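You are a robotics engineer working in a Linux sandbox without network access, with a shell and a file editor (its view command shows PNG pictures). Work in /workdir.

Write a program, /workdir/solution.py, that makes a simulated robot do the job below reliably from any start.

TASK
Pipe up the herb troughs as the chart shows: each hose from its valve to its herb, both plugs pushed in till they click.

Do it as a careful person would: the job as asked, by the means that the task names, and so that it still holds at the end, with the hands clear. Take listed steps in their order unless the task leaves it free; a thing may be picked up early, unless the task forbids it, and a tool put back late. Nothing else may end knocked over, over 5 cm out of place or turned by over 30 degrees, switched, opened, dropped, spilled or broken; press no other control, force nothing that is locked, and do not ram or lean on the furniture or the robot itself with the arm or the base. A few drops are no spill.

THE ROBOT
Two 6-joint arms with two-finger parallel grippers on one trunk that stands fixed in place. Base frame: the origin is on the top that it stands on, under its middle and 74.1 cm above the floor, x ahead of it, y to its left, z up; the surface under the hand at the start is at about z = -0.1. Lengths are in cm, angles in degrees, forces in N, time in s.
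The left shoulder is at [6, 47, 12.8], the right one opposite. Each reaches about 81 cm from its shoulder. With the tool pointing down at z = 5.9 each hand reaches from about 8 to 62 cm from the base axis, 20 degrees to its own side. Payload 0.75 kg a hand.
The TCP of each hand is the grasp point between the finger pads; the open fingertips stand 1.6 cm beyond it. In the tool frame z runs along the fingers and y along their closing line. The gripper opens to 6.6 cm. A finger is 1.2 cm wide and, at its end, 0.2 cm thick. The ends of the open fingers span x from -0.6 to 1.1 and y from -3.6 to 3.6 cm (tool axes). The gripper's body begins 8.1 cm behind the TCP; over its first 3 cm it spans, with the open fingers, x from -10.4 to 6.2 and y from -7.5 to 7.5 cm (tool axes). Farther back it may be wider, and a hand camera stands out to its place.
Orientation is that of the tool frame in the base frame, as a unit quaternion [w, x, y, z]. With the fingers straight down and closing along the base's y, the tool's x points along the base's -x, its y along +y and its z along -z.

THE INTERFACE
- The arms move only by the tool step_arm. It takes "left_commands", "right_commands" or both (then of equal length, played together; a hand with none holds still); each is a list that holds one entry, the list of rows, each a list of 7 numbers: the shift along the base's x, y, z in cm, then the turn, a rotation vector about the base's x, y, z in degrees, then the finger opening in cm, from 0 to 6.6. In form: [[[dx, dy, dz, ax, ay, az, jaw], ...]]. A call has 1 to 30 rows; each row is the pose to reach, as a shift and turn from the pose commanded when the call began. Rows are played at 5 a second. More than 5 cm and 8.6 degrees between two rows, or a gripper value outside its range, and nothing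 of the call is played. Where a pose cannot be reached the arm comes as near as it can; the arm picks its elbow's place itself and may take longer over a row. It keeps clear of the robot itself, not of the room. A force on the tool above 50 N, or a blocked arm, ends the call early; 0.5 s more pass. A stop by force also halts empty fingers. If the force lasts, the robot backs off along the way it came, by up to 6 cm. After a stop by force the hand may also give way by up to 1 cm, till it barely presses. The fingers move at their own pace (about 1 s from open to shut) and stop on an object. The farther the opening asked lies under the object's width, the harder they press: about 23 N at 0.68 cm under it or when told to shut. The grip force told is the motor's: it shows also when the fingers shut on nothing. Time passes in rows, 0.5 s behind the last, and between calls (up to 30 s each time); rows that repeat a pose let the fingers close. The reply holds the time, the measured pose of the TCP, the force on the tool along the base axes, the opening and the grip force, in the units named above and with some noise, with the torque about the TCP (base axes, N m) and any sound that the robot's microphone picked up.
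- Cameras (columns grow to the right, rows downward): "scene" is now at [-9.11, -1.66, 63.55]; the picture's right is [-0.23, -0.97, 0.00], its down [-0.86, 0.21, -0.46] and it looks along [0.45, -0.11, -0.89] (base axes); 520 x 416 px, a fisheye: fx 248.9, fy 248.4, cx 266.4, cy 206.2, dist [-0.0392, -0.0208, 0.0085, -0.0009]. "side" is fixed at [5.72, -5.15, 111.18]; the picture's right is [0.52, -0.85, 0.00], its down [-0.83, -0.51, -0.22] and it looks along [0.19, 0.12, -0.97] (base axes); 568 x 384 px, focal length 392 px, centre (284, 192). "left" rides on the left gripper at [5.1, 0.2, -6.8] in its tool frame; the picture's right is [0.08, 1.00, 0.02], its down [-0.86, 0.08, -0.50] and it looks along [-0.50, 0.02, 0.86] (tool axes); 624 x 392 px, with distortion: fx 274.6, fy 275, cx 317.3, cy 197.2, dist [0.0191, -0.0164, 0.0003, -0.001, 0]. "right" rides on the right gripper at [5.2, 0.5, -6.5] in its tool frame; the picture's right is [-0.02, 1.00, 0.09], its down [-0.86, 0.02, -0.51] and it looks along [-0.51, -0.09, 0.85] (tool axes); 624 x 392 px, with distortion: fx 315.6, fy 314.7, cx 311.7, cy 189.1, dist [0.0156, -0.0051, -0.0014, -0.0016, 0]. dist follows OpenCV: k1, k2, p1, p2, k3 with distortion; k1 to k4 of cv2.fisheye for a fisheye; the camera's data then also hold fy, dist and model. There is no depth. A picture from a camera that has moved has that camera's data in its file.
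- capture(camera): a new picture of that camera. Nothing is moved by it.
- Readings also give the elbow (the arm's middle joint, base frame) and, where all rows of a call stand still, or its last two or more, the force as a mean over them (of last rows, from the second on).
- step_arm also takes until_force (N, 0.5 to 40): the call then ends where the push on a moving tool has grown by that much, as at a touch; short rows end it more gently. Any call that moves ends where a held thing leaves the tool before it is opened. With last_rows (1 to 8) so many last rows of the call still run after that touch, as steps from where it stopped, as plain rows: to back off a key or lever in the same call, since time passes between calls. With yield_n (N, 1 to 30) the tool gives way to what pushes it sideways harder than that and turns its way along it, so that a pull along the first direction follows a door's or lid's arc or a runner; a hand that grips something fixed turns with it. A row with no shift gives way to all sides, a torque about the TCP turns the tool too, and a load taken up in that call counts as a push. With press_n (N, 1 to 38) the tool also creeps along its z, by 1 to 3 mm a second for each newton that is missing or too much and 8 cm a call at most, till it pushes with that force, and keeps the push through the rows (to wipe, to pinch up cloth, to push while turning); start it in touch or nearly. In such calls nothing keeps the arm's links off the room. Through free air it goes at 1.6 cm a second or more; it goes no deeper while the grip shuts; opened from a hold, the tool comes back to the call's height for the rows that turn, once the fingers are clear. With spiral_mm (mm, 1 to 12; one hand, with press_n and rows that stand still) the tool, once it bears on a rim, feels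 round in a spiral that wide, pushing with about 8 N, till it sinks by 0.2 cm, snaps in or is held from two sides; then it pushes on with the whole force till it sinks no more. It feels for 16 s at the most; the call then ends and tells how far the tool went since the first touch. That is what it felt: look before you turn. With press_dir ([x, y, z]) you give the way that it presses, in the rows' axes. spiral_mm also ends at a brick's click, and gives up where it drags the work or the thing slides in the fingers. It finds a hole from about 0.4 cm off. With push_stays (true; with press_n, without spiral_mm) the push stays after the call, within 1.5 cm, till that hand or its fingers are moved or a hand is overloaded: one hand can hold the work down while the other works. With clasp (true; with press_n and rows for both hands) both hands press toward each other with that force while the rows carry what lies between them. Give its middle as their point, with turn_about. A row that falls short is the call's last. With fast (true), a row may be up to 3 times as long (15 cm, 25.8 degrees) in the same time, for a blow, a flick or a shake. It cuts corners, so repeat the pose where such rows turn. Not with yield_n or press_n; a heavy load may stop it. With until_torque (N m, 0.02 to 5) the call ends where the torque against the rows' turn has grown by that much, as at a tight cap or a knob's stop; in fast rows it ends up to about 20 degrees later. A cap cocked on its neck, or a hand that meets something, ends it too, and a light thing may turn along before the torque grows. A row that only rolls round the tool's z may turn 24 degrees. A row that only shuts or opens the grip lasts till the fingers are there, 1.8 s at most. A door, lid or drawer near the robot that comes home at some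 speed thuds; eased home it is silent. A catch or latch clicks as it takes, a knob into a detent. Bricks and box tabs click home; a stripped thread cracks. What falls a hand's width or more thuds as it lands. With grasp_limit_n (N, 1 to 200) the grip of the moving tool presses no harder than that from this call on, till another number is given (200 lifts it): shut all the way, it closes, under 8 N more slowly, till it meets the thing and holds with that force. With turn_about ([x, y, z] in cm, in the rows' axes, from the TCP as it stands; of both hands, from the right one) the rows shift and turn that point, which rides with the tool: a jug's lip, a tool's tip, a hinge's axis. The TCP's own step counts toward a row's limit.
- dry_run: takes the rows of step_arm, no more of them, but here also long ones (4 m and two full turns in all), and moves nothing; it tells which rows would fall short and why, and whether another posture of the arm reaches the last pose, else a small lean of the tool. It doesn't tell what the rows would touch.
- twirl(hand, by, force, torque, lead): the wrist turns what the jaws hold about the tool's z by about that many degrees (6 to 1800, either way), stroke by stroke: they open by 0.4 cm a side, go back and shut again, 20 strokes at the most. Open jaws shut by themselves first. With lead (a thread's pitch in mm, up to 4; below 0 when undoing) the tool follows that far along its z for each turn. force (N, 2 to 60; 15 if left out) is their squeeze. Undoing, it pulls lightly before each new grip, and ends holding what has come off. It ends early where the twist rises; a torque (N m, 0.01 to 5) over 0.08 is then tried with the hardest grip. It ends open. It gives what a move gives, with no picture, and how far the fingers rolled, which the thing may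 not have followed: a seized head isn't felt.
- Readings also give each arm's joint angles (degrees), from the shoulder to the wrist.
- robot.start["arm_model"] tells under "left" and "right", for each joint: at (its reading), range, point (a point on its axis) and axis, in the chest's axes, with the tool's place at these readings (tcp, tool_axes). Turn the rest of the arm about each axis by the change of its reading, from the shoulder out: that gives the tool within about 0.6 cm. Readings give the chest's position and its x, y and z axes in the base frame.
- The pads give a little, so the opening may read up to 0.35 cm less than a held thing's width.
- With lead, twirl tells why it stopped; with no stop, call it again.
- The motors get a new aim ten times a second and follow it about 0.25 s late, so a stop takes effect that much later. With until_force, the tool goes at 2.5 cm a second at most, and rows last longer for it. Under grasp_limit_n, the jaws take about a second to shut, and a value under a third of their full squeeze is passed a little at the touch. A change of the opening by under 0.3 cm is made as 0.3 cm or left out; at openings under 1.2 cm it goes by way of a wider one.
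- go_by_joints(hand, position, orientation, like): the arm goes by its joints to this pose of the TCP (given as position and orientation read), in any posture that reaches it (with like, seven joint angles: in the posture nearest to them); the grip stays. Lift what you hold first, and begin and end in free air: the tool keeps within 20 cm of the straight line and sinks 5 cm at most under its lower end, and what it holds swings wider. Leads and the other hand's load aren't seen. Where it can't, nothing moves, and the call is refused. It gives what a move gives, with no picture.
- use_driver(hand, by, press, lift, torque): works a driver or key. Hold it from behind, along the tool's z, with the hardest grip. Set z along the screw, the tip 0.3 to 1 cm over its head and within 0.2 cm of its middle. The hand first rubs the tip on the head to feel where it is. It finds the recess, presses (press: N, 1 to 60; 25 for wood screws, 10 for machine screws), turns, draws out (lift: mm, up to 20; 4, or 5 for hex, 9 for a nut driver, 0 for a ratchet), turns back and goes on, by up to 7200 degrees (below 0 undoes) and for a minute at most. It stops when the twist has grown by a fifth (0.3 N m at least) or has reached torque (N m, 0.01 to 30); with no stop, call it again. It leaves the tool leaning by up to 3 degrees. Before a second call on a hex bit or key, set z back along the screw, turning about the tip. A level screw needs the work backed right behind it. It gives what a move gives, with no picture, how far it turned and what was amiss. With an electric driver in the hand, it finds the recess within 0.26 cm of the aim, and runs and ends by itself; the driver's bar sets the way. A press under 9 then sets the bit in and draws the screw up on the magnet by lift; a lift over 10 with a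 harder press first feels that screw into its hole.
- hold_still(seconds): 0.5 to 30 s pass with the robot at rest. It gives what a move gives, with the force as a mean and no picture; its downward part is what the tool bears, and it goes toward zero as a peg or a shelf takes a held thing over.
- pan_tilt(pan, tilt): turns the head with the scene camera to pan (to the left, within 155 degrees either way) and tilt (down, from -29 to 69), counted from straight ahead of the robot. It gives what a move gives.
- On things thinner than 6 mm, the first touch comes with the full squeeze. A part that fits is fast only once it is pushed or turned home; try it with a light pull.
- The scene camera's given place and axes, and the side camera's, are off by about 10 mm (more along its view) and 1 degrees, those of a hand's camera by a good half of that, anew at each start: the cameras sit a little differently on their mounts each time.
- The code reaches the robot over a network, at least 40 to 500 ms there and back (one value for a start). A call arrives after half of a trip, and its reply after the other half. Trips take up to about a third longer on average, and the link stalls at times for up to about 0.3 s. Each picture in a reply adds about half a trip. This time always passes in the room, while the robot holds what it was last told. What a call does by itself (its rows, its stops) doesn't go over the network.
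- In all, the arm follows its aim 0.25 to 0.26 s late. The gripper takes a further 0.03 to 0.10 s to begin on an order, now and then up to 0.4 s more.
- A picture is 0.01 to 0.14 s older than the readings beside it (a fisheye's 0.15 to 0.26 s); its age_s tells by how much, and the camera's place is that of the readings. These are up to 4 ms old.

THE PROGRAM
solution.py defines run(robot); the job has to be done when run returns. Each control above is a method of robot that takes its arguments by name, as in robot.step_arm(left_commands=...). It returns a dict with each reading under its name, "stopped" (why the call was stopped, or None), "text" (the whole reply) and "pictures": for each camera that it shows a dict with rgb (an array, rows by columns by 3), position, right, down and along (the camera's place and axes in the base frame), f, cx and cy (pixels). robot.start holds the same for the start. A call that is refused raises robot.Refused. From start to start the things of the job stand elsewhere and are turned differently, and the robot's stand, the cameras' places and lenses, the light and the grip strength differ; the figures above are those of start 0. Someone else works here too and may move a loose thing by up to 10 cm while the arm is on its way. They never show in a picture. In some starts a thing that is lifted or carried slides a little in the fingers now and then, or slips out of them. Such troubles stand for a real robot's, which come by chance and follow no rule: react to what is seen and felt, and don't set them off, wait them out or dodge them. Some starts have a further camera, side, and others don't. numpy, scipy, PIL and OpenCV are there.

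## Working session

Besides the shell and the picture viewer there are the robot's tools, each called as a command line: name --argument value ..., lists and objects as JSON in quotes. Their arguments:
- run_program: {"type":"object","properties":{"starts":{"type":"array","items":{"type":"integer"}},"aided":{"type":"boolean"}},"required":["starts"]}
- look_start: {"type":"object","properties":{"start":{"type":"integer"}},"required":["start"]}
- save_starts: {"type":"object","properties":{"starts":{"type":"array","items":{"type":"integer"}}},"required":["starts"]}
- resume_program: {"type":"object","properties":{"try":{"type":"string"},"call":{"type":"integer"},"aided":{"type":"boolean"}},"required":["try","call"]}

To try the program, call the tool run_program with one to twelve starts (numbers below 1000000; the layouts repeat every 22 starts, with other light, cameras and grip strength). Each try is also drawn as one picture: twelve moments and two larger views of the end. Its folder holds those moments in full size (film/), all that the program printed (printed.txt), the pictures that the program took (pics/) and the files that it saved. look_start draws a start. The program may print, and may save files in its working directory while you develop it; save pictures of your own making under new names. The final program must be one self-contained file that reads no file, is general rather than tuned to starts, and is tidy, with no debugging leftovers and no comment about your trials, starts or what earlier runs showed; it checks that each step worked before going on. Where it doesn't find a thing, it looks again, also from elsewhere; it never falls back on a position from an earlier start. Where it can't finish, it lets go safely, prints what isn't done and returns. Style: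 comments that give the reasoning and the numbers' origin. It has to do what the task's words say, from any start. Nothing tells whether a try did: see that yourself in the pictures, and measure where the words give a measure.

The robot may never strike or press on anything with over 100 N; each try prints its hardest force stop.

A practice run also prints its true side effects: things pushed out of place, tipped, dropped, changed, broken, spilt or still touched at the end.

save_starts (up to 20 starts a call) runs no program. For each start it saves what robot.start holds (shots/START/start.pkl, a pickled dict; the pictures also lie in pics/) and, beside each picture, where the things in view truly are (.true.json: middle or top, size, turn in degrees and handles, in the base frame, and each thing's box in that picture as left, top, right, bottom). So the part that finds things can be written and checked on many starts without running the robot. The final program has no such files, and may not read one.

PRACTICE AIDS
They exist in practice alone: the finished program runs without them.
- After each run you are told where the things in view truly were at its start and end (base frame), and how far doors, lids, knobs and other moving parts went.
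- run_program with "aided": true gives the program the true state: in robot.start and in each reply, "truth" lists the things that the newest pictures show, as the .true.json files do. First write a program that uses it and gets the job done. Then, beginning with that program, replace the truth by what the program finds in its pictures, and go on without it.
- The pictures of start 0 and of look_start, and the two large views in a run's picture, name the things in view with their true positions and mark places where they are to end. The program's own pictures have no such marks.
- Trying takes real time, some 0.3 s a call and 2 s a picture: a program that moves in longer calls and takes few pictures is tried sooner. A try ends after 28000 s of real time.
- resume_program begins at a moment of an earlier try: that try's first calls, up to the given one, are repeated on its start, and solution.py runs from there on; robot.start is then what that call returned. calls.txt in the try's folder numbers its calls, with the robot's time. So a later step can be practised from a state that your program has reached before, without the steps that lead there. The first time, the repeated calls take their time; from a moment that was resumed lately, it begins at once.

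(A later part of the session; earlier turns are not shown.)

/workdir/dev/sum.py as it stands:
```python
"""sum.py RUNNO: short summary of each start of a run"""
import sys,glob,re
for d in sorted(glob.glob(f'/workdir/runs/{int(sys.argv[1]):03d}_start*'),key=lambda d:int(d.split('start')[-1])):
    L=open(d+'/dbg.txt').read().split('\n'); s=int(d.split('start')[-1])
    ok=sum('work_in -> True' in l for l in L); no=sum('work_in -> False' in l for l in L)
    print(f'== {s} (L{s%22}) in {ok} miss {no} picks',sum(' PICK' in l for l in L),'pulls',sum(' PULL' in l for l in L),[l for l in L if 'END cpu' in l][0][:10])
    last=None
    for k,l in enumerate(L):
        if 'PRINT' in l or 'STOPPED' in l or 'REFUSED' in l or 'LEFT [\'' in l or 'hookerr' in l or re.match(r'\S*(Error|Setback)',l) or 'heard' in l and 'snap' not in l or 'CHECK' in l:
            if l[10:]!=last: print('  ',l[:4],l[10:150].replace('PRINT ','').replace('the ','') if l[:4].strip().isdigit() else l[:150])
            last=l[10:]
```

```bash
cd /workdir; python3 dev/sum.py 040 | cut -c1-200
```

```text
== 39 (L17) in 9 miss 3 picks 22 pulls 14 1451  2463
    520  red plug at valve block: socket is not where it was
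    590  CHECK draw_box red plug at valve block [0.14 2.2  6.22]
    596  CHECK drawn [-0.1   0.19  1.07] err [-1.15  1.51 -0.16  6.46] size 0.984/0.982
    619  CHECK draw_box red plug at valve block [-0.94  1.78  5.6 ]
    623  CHECK drawn [-0.17  0.46  2.9 ] err [-1.08  1.24 -0.16  4.62] size 0.984/0.982
    640  red plug at valve block: plug does not go in
    712  yellow plug at valve block: a pose is out of left arm's reach
    824  yellow plug at valve block: plug has moved
    827   CONNECT orange plug at valve block -7.62 CHECK reseat
    846  CHECK draw_box orange plug at valve block [-1.01  2.12  8.85]
    864  CHECK drawn [-0.62  1.6   8.99] err [-0.02 -0.21 -0.13  0.54] size 0.983/0.982
    898  Interrupted: right arm cannot get clear
   1093   CONNECT orange plug at valve block -7.62 CHECK reseat
   1111  CHECK draw_box orange plug at valve block [-0.41  1.78 11.33]
   1129  CHECK drawn [-0.34  1.52  9.54] err [ 0.09 -0.22 -0.1   0.99] size 0.983/0.982
   1322  STOPPED stopped in row 3 (right hand): held thing left tool; commanded pose is now measured one
   1323  white plug at valve block: right arm stopped in row 3 (right hand): held thing left tool; commanded pose is n
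   1357   CONNECT orange plug at valve block -7.62 CHECK reseat
   1372  CHECK draw_box orange plug at valve block [-0.05  1.61 11.98]
   1390  CHECK drawn [-0.16  1.6  10.53] err [ 0.02 -0.2  -0.09 -1.  ] size 0.983/0.982
   1414  white plug at valve block: plug has moved
   Runt RuntimeError: call cap
== 47 (L3) in 10 miss 0 picks 11 pulls 2  714  1177
    346  yellow plug at long trough: plug sits badly in fingers
    714  All hoses are connected.
== 49 (L5) in 4 miss 2 picks 5 pulls 0  430   794
    404  yellow plug at long trough: a pose is out of right arm's reach
    416  STOPPED stopped in row 3 (right hand): arm was blocked (upper arm on something outside); commanded pose is now measured one
    417  STOPPED stopped in row 2 (right hand): arm was blocked (upper arm on something outside); commanded pose is now measured one
    418  Interrupted: right arm cannot get clear
    419  STOPPED stopped in row 2 (right hand): arm was blocked (upper arm on something outside); commanded pose is now measured one
    422  Interrupted: right arm cannot get clear
    423  STOPPED stopped in row 2 (right hand): arm was blocked (upper arm on something outside); commanded pose is now measured one
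    426  Interrupted: right arm cannot get clear
    427  STOPPED stopped in row 2 (right hand): arm was blocked; commanded pose is now measured one
    428  STOPPED stopped in row 2 (right hand): arm was blocked (upper arm on something outside); commanded pose is now measured one
    430  Not done: red plug at valve block, yellow plug at valve block, blue plug at valve block, red plug at 
== 50 (L6) in 10 miss 0 picks 10 pulls 0  718  1562
    718  All hoses are connected.
== 51 (L7) in 10 miss 0 picks 10 pulls 1  631  1046
    631  All hoses are connected.
== 52 (L8) in 10 miss 0 picks 10 pulls 3  760  1367
    760  All hoses are connected.
== 53 (L9) in 10 miss 0 picks 14 pulls 1  807  1530
     54  yellow plug at valve block: left arm finds no free way
    532  white plug at long trough: right arm fell short of a pose
    535  white plug at long trough: plug is stuck short of click
    538   CONNECT white plug at long trough 0.00 CHECK reseat
    540  CHECK depth white plug at long trough 0.65
    807  All hoses are connected.
== 55 (L11) in 10 miss 0 picks 16 pulls 2  898  1620
    317  orange plug at long trough: plug is not to be seen in fingers
    537  red plug at valve block: plug has slid in fingers
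    898  All hoses are connected.
== 57 (L13) in 10 miss 0 picks 10 pulls 2  835  1861
    835  All hoses are connected.
== 61 (L17) in 10 miss 0 picks 13 pulls 3  866  1654
    866  All hoses are connected.
== 63 (L19) in 2 miss 1 picks 4 pulls 1 1451  1925
    161  blue plug at short trough: plug sits badly in fingers
    313  CHECK draw_box red plug at short trough [-0.05  0.15 -7.62]
    323  CHECK drawn [ 0.42 -0.02 -4.39] err [-1.05  1.03 -0.08 -0.27] size 1.006/1.000
    344  CHECK draw_box red plug at short trough [ 0.07  0.01 -7.8 ]
    354  CHECK drawn [ 0.48 -0.03 -5.27] err [-1.01  1.04 -0.08  0.61] size 1.006/1.000
    366  CHECK draw_box red plug at short trough [ 0.27 -0.11 -7.55]
    376  CHECK drawn [ 0.47 -0.11 -6.03] err [-1.01  1.03 -0.07  0.37] size 1.006/1.000
    385  CHECK draw_box red plug at short trough [ 0.33 -0.16 -7.59]
    395  CHECK drawn [ 0.63 -0.11 -6.3 ] err [-0.96  0.92 -0.08 -0.36] size 1.006/1.000
    398  CHECK draw_box red plug at short trough [ 0.57 -0.16 -7.07]
    408  CHECK drawn [ 0.6  -0.17 -7.18] err [-1.03  0.98 -0.08  0.52] size 1.006/1.000
    411  CHECK draw_box red plug at short trough [ 0.51 -0.29 -8.22]
    423  CHECK drawn [ 0.66 -0.21 -7.41] err [-0.99  0.92 -0.07  0.75] size 1.006/1.000
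    426  CHECK draw_box red plug at short trough [ 0.58 -0.36 -8.53]
    438  CHECK drawn [ 0.65 -0.3  -7.95] err [-0.98  1.01 -0.07  0.29] size 1.006/1.000
    441  CHECK draw_box red plug at short trough [ 0.58 -0.5  -9.33]
    455  CHECK drawn [ 0.7  -0.43 -8.36] err [-1.03  1.04 -0.07 -0.3 ] size 1.006/1.000
    458  CHECK draw_box red plug at short trough [  0.63  -0.67 -10.21]
    472  CHECK drawn [ 0.69 -0.52 -9.24] err [-1.02  0.93 -0.07 -0.42] size 1.006/1.000
    475  CHECK draw_box red plug at short trough [  0.58  -0.81 -11.15]
    491  CHECK drawn [  0.69  -0.62 -10.47] err [-1.02  0.94 -0.07 -0.19] size 1.006/1.000
    494  CHECK draw_box red plug at short trough [  0.6   -1.01 -12.44]
    510  CHECK drawn [  0.7   -0.88 -12.25] err [-1.03  0.99 -0.07  0.59] size 1.006/1.000
    513  CHECK draw_box red plug at short trough [  0.57  -1.34 -14.01]
    531  CHECK drawn [  0.66  -0.94 -10.68] err [-0.89  0.96 -0.07 -1.98] size 1.006/1.000
    534  CHECK draw_box red plug at short trough [  0.71  -1.45 -14.65]
    554  CHECK drawn [  0.91  -0.98 -13.28] err [-1.04  1.   -0.07 -0.38] size 1.006/1.000
    557  CHECK draw_box red plug at short trough [  0.84  -1.53 -15.65]
    577  CHECK drawn [  1.01  -1.08 -14.24] err [-1.04  0.99 -0.07  0.58] size 1.006/1.000
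    580  CHECK draw_box red plug at short trough [  0.98  -1.65 -16.95]
    602  CHECK drawn [  1.13  -1.16 -15.71] err [-1.06  0.97 -0.07  0.05] size 1.006/1.000
    605  CHECK draw_box red plug at short trough [  1.03  -1.83 -17.79]
    629  CHECK drawn [  1.12  -1.52 -17.52] err [-1.05  0.93 -0.07 -0.14] size 1.006/1.000
    665  CHECK draw_box red plug at short trough [  1.04  -1.16 -19.84]
    689  CHECK drawn [  1.14  -1.   -18.44] err [-1.17  1.02 -0.07  0.78] size 1.006/1.000
    692  CHECK draw_box red plug at short trough [  1.11  -1.03 -19.04]
    716  CHECK drawn [  1.1   -0.9  -18.26] err [-1.13  1.01 -0.07 -0.4 ] size 1.006/1.000
    719  CHECK draw_box red plug at short trough [  1.04  -0.92 -18.86]
    743  CHECK drawn [  1.19  -0.73 -17.32] err [-1.12  1.04 -0.07  0.66] size 1.006/1.000
    746  CHECK draw_box red plug at short trough [  1.13  -0.77 -18.03]
    768  CHECK drawn [  1.26  -0.66 -16.98] err [-1.09  0.97 -0.07  0.32] size 1.006/1.000
    771  CHECK draw_box red plug at short trough [  1.18  -0.74 -17.7 ]
    793  CHECK drawn [  1.32  -0.59 -16.47] err [-1.15  1.   -0.07 -0.19] size 1.006/1.000
    796  CHECK draw_box red plug at short trough [  1.26  -0.66 -17.22]
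    818  CHECK drawn [  1.32  -0.52 -16.51] err [-1.15  1.04 -0.07 -0.15] size 1.006/1.000
    821  CHECK draw_box red plug at short trough [  1.25  -0.69 -17.6 ]
    843  CHECK drawn [  1.3   -0.59 -16.65] err [-1.13  1.   -0.07 -0.01] size 1.006/1.000
    846  CHECK draw_box red plug at short trough [  1.21  -0.75 -17.89]
    868  CHECK drawn [  1.2   -0.71 -17.8 ] err [-1.13  1.02 -0.07  0.14] size 1.006/1.000
    871  CHECK draw_box red plug at short trough [  1.1   -0.9  -19.18]
    895  CHECK drawn [  1.11  -0.82 -18.53] err [-1.14  1.03 -0.07 -0.13] size 1.006/1.000
    898  CHECK draw_box red plug at short trough [  1.03  -1.16 -20.64]
    924  CHECK drawn [  1.11  -0.99 -19.21] err [-1.14  1.   -0.06  0.55] size 1.006/1.000
    927  CHECK draw_box red plug at short trough [  0.99  -1.25 -20.92]
    953  CHECK drawn [  1.01  -1.14 -20.22] err [-1.24  1.06 -0.06 -0.44] size 1.006/1.000
    956  CHECK draw_box red plug at short trough [  0.91  -1.39 -22.02]
    982  CHECK drawn [  1.02  -1.02 -19.68] err [-1.15  1.03 -0.06  0.01] size 1.006/1.000
    985  CHECK draw_box red plug at short trough [  0.83  -1.35 -21.46]
   1011  CHECK drawn [  1.05  -0.98 -19.58] err [-1.18  0.99 -0.06 -0.08] size 1.006/1.000
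   1014  CHECK draw_box red plug at short trough [  0.88  -1.35 -21.56]
   1040  CHECK drawn [  0.9   -1.28 -21.68] err [-1.23  0.99 -0.06  0.02] size 1.006/1.000
   1043  CHECK draw_box red plug at short trough [  0.75  -1.7  -23.64]
   1071  CHECK drawn [  0.78  -1.44 -22.64] err [-1.22  1.05 -0.06 -0.02] size 1.006/1.000
   1074  CHECK draw_box red plug at short trough [  0.65  -1.99 -25.23]
   1104  CHECK drawn [  0.72  -1.72 -23.77] err [-1.25  1.03 -0.06  0.11] size 1.006/1.000
   1107  CHECK draw_box red plug at short trough [  0.52  -2.21 -26.2 ]
   1139  CHECK drawn [  0.69  -1.65 -23.38] err [-1.22  1.06 -0.05 -0.28] size 1.006/1.000
   1142  CHECK draw_box red plug at short trough [  0.5   -2.29 -26.34]
   1174  CHECK drawn [  0.57  -2.01 -25.42] err [-1.31  1.02 -0.05 -0.24] size 1.006/1.000
   1177  CHECK draw_box red plug at short trough [  0.41  -2.67 -28.05]
   1211  CHECK drawn [  0.61  -1.94 -24.5 ] err [-1.24  1.05 -0.05 -0.16] size 1.007/1.000
   1214  CHECK draw_box red plug at short trough [  0.48  -2.75 -28.03]
   1248  CHECK drawn [  0.62  -2.24 -25.15] err [-1.25  1.06 -0.05  0.49] size 1.007/1.000
   1251  CHECK draw_box red plug at short trough [  0.49  -3.09 -28.55]
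   1287  CHECK drawn [  0.75  -2.13 -25.32] err [-1.28  1.05 -0.05  0.65] size 1.007/1.000
   1290  CHECK draw_box red plug at short trough [  0.64  -3.16 -29.68]
   1326  CHECK drawn [  0.91  -2.06 -25.72] err [-1.24  1.07 -0.05  0.06] size 1.007/1.000
   1329  CHECK draw_box red plug at short trough [  0.8   -2.94 -29.53]
   1365  CHECK drawn [  0.79  -2.37 -26.51] err [-1.12  1.08 -0.05 -0.15] size 1.007/1.000
   1368  CHECK draw_box red plug at short trough [  0.73  -3.46 -31.37]
   1406  CHECK drawn [  0.91  -2.85 -28.85] err [-1.24  1.07 -0.05  0.19] size 1.007/1.000
   1409  CHECK draw_box red plug at short trough [  0.89  -4.06 -33.87]
   Runt RuntimeError: call cap
== 66 (L0) in 10 miss 0 picks 17 pulls 2 1014  2021
    353  red plug at valve block: socket is not where it was
    475  orange plug at valve block: another hose has got between fingers
    723  red plug at valve block: socket is not where it was
   1014  All hoses are connected.
```

```bash
cd /workdir; ls; ls parts dev; wc -l parts/*
```

```text
__pycache__
dev
dump
dump2
old
parts
pics
runs
shots
solution.py
start0
view
dev:
aid.py
an1.py
an_col.py
b.sh
ba.pkl
ba.py
base0.py
base1.py
blob.py
blob_39_283.py
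build.sh
bx.py
cal_box.py
cal_finger.py
cal_fp.py
calib8.py
cam0.py
collect.py
collect2.py
crop.py
d.sh
data8.py
devlog.py
dry.pkl
dump.py
ed.py
ev.py
fake.py
fits.pkl
ins.py
kfit.py
lay.py
lay2.py
layouts.pkl
mont.py
multi.sh
mv.py
mv2.py
o_bar.py
o_bar2.py
o_box.py
o_cyc.py
o_dry.py
o_dump.py
o_ins.py
o_lift.py
o_noway.py
o_ord.py
o_plan.py
o_plugfit.py
o_pull.py
o_r2.py
o_reach.py
o_room.py
o_room2.py
o_route.py
o_top.py
o_trace.py
o_tug.py
o_tug2.py
o_w.py
o_wrist.py
parts_023
parts_025
parts_032
parts_034
parts_037
parts_040
pic.py
plugs.pkl
pp.py
replay.py
scenes.py
sight.pkl
slide.py
smoke.py
sol.py
sol025.py
state.py
stiff.py
sum.py
t_ctl.py
t_dry.py
t_hand.py
t_ins.py
t_ins2.py
t_ins3.py
t_job.py
t_k.py
t_x.py
t_x1.py
top22.pkl
top24.pkl
top28.pkl
top33.pkl
top35.pkl
top39.pkl
tr.py
truths.py
ways.py
x.py
x.sh
xo.sh

parts:
10_base.py
20_arm.py
30_view.py
40_things.py
50_plan.py
60_job.py
   102 parts/10_base.py
   262 parts/20_arm.py
   361 parts/30_view.py
   350 parts/40_things.py
   147 parts/50_plan.py
   877 parts/60_job.py
  2099 total
```

```bash
cd /workdir; cat parts/10_base.py parts/20_arm.py
```

```text
import collections
import contextlib
import itertools

import cv2
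import numpy as np
from scipy import ndimage
from scipy.optimize import linear_sum_assignment
from scipy.spatial.transform import Rotation

# ---------------------------------------------------------------------------
# Dimensions (cm), measured on rectified pictures of the parts. All parts share
# one size factor of a few percent, which is estimated while surveying.
# ---------------------------------------------------------------------------
BODY_R, BODY_HALF = 0.70, 1.28      # the plug's coloured barrel
SPIGOT_R, TIP = 0.25, 2.275         # TIP: barrel's middle to the spigot's end
SLEEVE_R, SLEEVE_END_R = 0.45, 0.33  # the black sleeve, as long as the spigot
HOSE_R = 0.25
SEATED = 0.9                        # how deep the spigot is when it clicks
SOCKET_Z, LABEL_Z = 4.6, 7.08       # above the table, on all three boxes
HOLE_R, DISC_R = 0.29, 1.015        # a socket's hole; the black disc round it on a trough
LABEL_HALF = (2.78, 0.73)
FACE = 4.62                         # a box's middle to its front face

UP = np.array([0.0, 0.0, 1.0])
SIGNS = np.array([-1.0, 1.0])
TOOL_DOWN = np.diag([-1.0, 1.0, -1.0])
FINGER_END = 1.6                    # fingertips beyond the TCP
JAW_OPEN, JAW = 6.6, 2.4            # JAW: 5 mm beside the barrel; wider jaws scoop up hoses
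GENTLY = np.zeros(3)                # the push of a move that may touch something
COLOURS = ("red", "yellow", "blue", "white", "orange")
CAMERA_ERROR = np.array([0.8, 0.8, 1.3, 1.0, 1.0, 1.0])    # cm and degrees, as the robot's data say


class Setback(Exception):
    """A step did not work; the caller makes the hand safe and tries anew."""


def turn(vector):
    """Rotation matrix of a rotation vector in degrees."""
    return cv2.Rodrigues(np.radians(np.asarray(vector, float)))[0]


def turn_of(matrix):
    return np.degrees(Rotation.from_matrix(matrix).as_rotvec())


def square_up(matrix):
    """The rotation nearest to a matrix of rounded axes."""
    u, _, vt = np.linalg.svd(matrix)
    return u @ vt


def norm(v):
    return np.linalg.norm(v, axis=-1)


def unit(v):
    return v / (norm(v)[..., None] + 1e-12)


def ramp(value, low, high):
    return np.clip((value - low) / (high - low), 0, 1)


def cheapest(options):
    """Sorts tuples that begin with a cost, and leaves out the impossible ones."""
    return sorted((option for option in options if option[0] < np.inf), key=lambda option: option[0])


def wrap(angle):
    return (angle + 180.0) % 360.0 - 180.0


def heading(yaw, pitch=0.0):
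    yaw, pitch = np.radians(yaw), np.radians(pitch)
    return np.array([np.cos(yaw) * np.cos(pitch), np.sin(yaw) * np.cos(pitch), np.sin(pitch)])


def yaw_of(v):
    return np.degrees(np.arctan2(v[1], v[0]))


def pitch_of(v):
    return np.degrees(np.arctan2(v[2], norm(v[:2])))


def attitude(yaw, tilt):
    """Tool axes with the fingers closing across yaw and pointing forward by tilt."""
    return turn([0, 0, yaw]) @ turn([0, -tilt, 0]) @ TOOL_DOWN


def between(poses, cm, degrees):
    """Poses after the first, on straight lines through the others, at most that far apart."""
    steps = []
    for (p0, r0), (p1, r1) in zip(poses, poses[1:]):
        shift, spin = np.subtract(p1, p0), turn_of(r1 @ r0.T)
        n = max(1, int(np.ceil(max(norm(shift) / cm, norm(spin) / degrees))))
        steps += [(p0 + shift * k / n, turn(spin * k / n) @ r0) for k in range(1, n + 1)]
    return steps


# ---------------------------------------------------------------------------
# The arms
# ---------------------------------------------------------------------------
class Chain:
    """Kinematics of one arm, from the robot's own arm model."""

    JOINTS = [0, 1, 3, 4, 5, 6]     # the model's third entry is a locked joint

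    def __init__(self, model, chest):
        self.at = np.array(model["at"])[self.JOINTS]
        self.range = np.array(model["range"])[self.JOINTS]
        self.points = np.array(model["point"])[self.JOINTS] + chest
        self.axes = unit(np.array(model["axis"])[self.JOINTS])
        self.tcp = np.array(model["tcp"]) + chest
        self.tool = square_up(np.array(model["tool_axes"]).T)

    def links(self, q):
        """TCP, tool axes, and each joint's point and axis."""
        rot, shift = np.eye(3), np.zeros(3)
        points, axes = np.empty((6, 3)), np.empty((6, 3))
        for k in range(6):
            points[k], axes[k] = rot @ self.points[k] + shift, rot @ self.axes[k]
            rot = rot @ turn(self.axes[k] * (q[k] - self.at[k]))
            shift = points[k] - rot @ self.points[k]
        return rot @ self.tcp + shift, rot @ self.tool, points, axes

    def pose(self, q):
        return self.links(q)[:2]

    def stretch(self, q):
        """How far the wrist is from the shoulder: 60.6 cm with a straight elbow."""
        points = self.links(q)[2]
        return norm(points[4] - points[1])

    def solve(self, p, rot, q):
        """Joint angles near q that give the pose, or None if there are none."""
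        q = np.array(q, float)
        for _ in range(25):
            tcp, tool, points, axes = self.links(q)
            error = np.r_[p - tcp, np.degrees(cv2.Rodrigues(rot @ tool.T)[0].ravel())]
            if abs(error).max() < 2e-3:
                return q
            jac = np.vstack([np.radians(np.cross(axes, tcp - points).T), axes.T])
            step = np.linalg.solve(jac.T @ jac + 1e-5 * np.eye(6), jac.T @ error)
            q += step * min(1.0, 25.0 / abs(step).max())
        return None

    def follow(self, q, poses):
        """Joint angles for a run of poses that starts near q, or None."""
        track = []
        for p, rot in poses:
            q = self.solve(p, rot, q)
            if q is None:
                return None
            track.append(q)
        return np.array(track)

    def allows(self, track, margin):
        """Whether there is a track, and it keeps so many degrees from the joints' ends."""
        return track is not None and ((track > self.range[:, 0] + margin) & (track < self.range[:, 1] - margin)).all()


class Friction:
    """Learns by how much each joint's command has to lead the joint.

    A joint only moves once its command leads it by a friction angle, over a
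    degree at the shoulder, and it sags with its load by as much again: each is
    a centimetre at the fingers. One Kalman filter per joint fits
    lead = way * (a + b * load) + c * load + d to every move that is made.
    """

    # Starting values (degrees) from stepping each joint to and fro.
    STICK = np.array([0.15, 1.1, 0.4, 0.12, 0.15, 0.05])
    SAG = np.array([0.0, 0.6, 0.5, 0.0, 0.0, 0.0])

    def __init__(self, chain):
        self.chain = chain
        self.state = np.c_[self.STICK, np.zeros(6), self.SAG, np.zeros(6)]
        self.cov = np.array([np.diag(np.square([0.3 * k, 0.3 * k, 0.6, 0.2])) for k in self.STICK])

    def terms(self, q, way):
        _, _, points, axes = self.chain.links(q)
        load = np.cross(axes, points[5] - points)[:, 2] / 50.0    # about 1 at full stretch
        return np.c_[way, way * abs(load), load, np.ones(6)]

    def lead(self, q, way):
        return (self.terms(q, way) * self.state).sum(axis=1)

    def learn(self, q, way, lead, usable, travel):
        for j, h in enumerate(self.terms(q, way)):
            self.cov[j, 3, 3] += 0.05 ** 2 + (0.01 * travel) ** 2
            if usable[j]:
                gain = self.cov[j] @ h / (h @ self.cov[j] @ h + 0.12 ** 2)
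                self.state[j] += gain * np.clip(lead[j] - h @ self.state[j], -1.5, 1.5)
                self.cov[j] -= np.outer(gain, h @ self.cov[j])


class Arm:
    """Moves one soft arm and keeps its latest readings.

    The fingers are up to 1.5 cm and 6 degrees from where the motors say. That is
    modelled as an error in each joint: a fixed part, and a part that wanders
    with the posture. Both are learnt from what the hand's camera sees.
    """

    ROW_CM, ROW_DEG, ROWS = 4.8, 8.3, 30    # within step_arm's 5 cm, 8.6 deg, 30 rows
    STIFFNESS = np.array([270, 270, 270, 90, 90, 40])   # N cm per degree, with the fingers pinned
    WANDER = np.array([0.2, 0.3, 0.3, 0.6, 0.6, 0.6])   # degrees: a few mm each at the fingers

    def __init__(self, robot, name, belief):
        self.robot, self.name, self.belief = robot, name, belief
        self.side = 1 if name == "left" else -1
        self.chain = Chain(robot.start["arm_model"][name], np.array(robot.start["chest position"]))
        self.shoulder, self.friction = self.chain.points[1], Friction(self.chain)
        self.offsets = belief.add(0, [1.0, 0.7, 0.7, 3.0, 3.0, 3.0])
        self.wander = belief.add(0, self.WANDER)
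        self.mount = belief.add(0, 0.6 * CAMERA_ERROR)
        self.way = np.zeros(6)      # the way each joint was last turned
        self.heard_click, self.table_colour = False, None
        self.q_read = np.array(robot.start[name + "_joint angles"], float)[Chain.JOINTS]
        self.read(robot.start)
        p, rot = self.aim = self.chain.pose(self.q_read)
        place, axes = camera_pose(robot.start["pictures"][name])
        self.camera = ((place - p) @ rot, rot.T @ axes)     # in the tool's frame
        self.jaw = min(self.opening, JAW_OPEN)

    @property
    def q(self):
        return self.q_read + self.belief.x[self.offsets] + self.belief.x[self.wander]

    def pose(self):
        return self.chain.pose(self.q)

    def read(self, reply):
        w, x, y, z = reply[self.name + "_orientation"]
        self.note_pose(np.array(reply[self.name + "_position"]), Rotation.from_quat([x, y, z, w]).as_matrix(),
                       np.array(reply[self.name + "_joint angles"], float)[Chain.JOINTS])
        self.opening = reply[self.name + "_opening"]
        self.heard_click |= any(sound in str(reply.get("heard")) for sound in ("snap", "click"))

    def note_pose(self, p, rot, near):
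        # The pose is told more finely than the joint angles, so refine them by it.
        q = self.chain.solve(p, rot, near)
        q = near if q is None else q
        self.belief.fade(self.wander, np.exp(-(0.1 + abs(q - self.q_read).max()) / 60), self.WANDER)
        self.q_read = q

    def look(self):
        picture = self.robot.capture(camera=self.name)["pictures"][self.name]
        # The arm may have crept since its last reply; the camera's place tells.
        place, axes = camera_pose(picture)
        rot = axes @ self.camera[1].T
        self.note_pose(place - rot @ self.camera[0], rot, self.q_read)
        view = View(picture, self.belief, self.mount, self)
        if self.table_colour is None:
            self.table_colour = view.table_colour
        Fingers(self).hide(view)
        return view

    def look_wide(self):
        """A picture with the fingers spread, out of the camera's way."""
        with self.opened(JAW_OPEN):
            return self.look()

    def command(self, poses, rest=2):
        """Commands straight lines through the poses (as the motors count), then rests."""
        rows = between([self.aim, *poses], self.ROW_CM, self.ROW_DEG)
        rows += [(rows or [self.aim])[-1]] * rest
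        while rows:
            p0, r0 = self.aim
            # A row's turn counts from the call's start and must stay under half a turn.
            part = list(itertools.takewhile(lambda row: norm(turn_of(row[1] @ r0.T)) < 150, rows[:self.ROWS]))
            rows = rows[len(part):]
            table = [[*map(float, p - p0), *map(float, turn_of(r @ r0.T)), float(self.jaw)] for p, r in part]
            reply = self.robot.step_arm(**{self.name + "_commands": [table]})
            self.read(reply)
            self.aim = part[-1]
            if reply["stopped"]:
                self.aim = self.chain.pose(self.q_read)
                raise Setback(f"the {self.name} arm {reply['stopped']}")
            if any("out of reach" in key for key in reply):
                # The command now stands where the arm got to; how far beyond is not told.
                self.aim = self.chain.pose(self.q_read + self.friction.lead(self.q_read, self.way))
                raise Setback(f"the {self.name} arm fell short of a pose")

    def anchor(self):
        """Sets the commanded pose to a known one: step_arm only takes changes."""
        x, y, z, w = Rotation.from_matrix(self.aim[1]).as_quat()
        like = np.insert(self.q_read, 2, 0.0)
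        self.read(self.robot.go_by_joints(hand=self.name, position=self.aim[0].tolist(),
                                          orientation=[w, x, y, z], like=like.tolist()))

    def give(self, q):
        """The degrees by which each joint gives way to a newton at the fingers, along x, y and z."""
        tcp, _, points, axes = self.chain.links(q)
        return np.cross(axes, tcp - points) / self.STIFFNESS[:, None]

    def move(self, p, rot, via=(), pace=1.0, push=None):
        """Goes to a pose, allowing for the joints' errors and friction.
        push is a force (N) to exert meanwhile. It is None in free air, and only
        such moves tell anything about the friction. Returns the force that holds
        the fingers back, judged by how far the joints stay behind."""
        start = self.q_read
        track = self.chain.follow(self.q, between([self.pose(), *via, (p, rot)], 3.0 * pace, 6.0 * pace))
        if not self.chain.allows(track, 2):
            raise Setback(f"a pose is out of the {self.name} arm's reach")
        track = track - (self.q - start)
        rows = []
        for before, q in zip([start, *track], track):
            way, self.way = self.way, np.where(abs(q - before) < 0.03, self.way, np.sign(q - before))
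            lead = self.friction.lead(q, self.way)
            if push is not None:
                # Just aiming deeper would push away from the shoulder, as the arm is
                # seven times stiffer that way than across; so each joint gets its share.
                lead += self.give(q) @ push
            if pace < 1 and (way != self.way).sum() > bool(rows):
                # Joints that turn back take up their lead first, or the wrist would run ahead.
                rows.append(self.chain.pose(before + lead))
            rows.append(self.chain.pose(q + lead))
        self.command(rows)
        if push is None:
            seen = q + lead - self.q_read
            usable = (self.way * (self.q_read - start) > 0.1) | (self.way * (seen - lead) > 0)
            self.friction.learn(self.q_read, self.way, seen, usable, abs(q - start)[:3].max())
        return np.linalg.lstsq(self.give(q), q - self.q_read, rcond=None)[0]

    def tow(self, poses, step, most, push=None):
        """Goes through the poses in steps, but turns back where a hose holds the fingers
        with over most N: it would drag a box along. A free move reads up to 2 N, seldom
        more, so a second reading has to agree. Tells whether it got through."""
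        steps = [self.pose(), *between([self.pose(), *poses], step, 30)]
        for before, pose in zip(steps, steps[1:]):
            way = unit(pose[0] - before[0]) * [1, 1, 0]
            if all(self.move(*pose, push=push) @ way > most for _ in range(2)):
                self.move(*before, push=GENTLY)
                return False
        return True

    def settle(self, p, rot):
        """Goes to a pose, and corrects till it is within a millimetre."""
        for _ in range(3):
            at, axes = self.pose()
            if norm(at - p) < 0.1 and norm(turn_of(axes @ rot.T)) < 1.5:
                break
            self.move(p, rot, pace=0.3)
            if norm(self.pose()[0] - p) > 0.9:      # a free arm misses by 0.6 cm at most
                raise Setback("something is in the hand's way")

    def set_jaw(self, jaw):
        if jaw != self.jaw:
            self.jaw = jaw
            self.command([], rest=4)

    @contextlib.contextmanager
    def opened(self, jaw):
        """Has the fingers at another opening than the usual one for a while."""
        try:
            yield self.set_jaw(jaw)
        finally:
            self.set_jaw(JAW)
```

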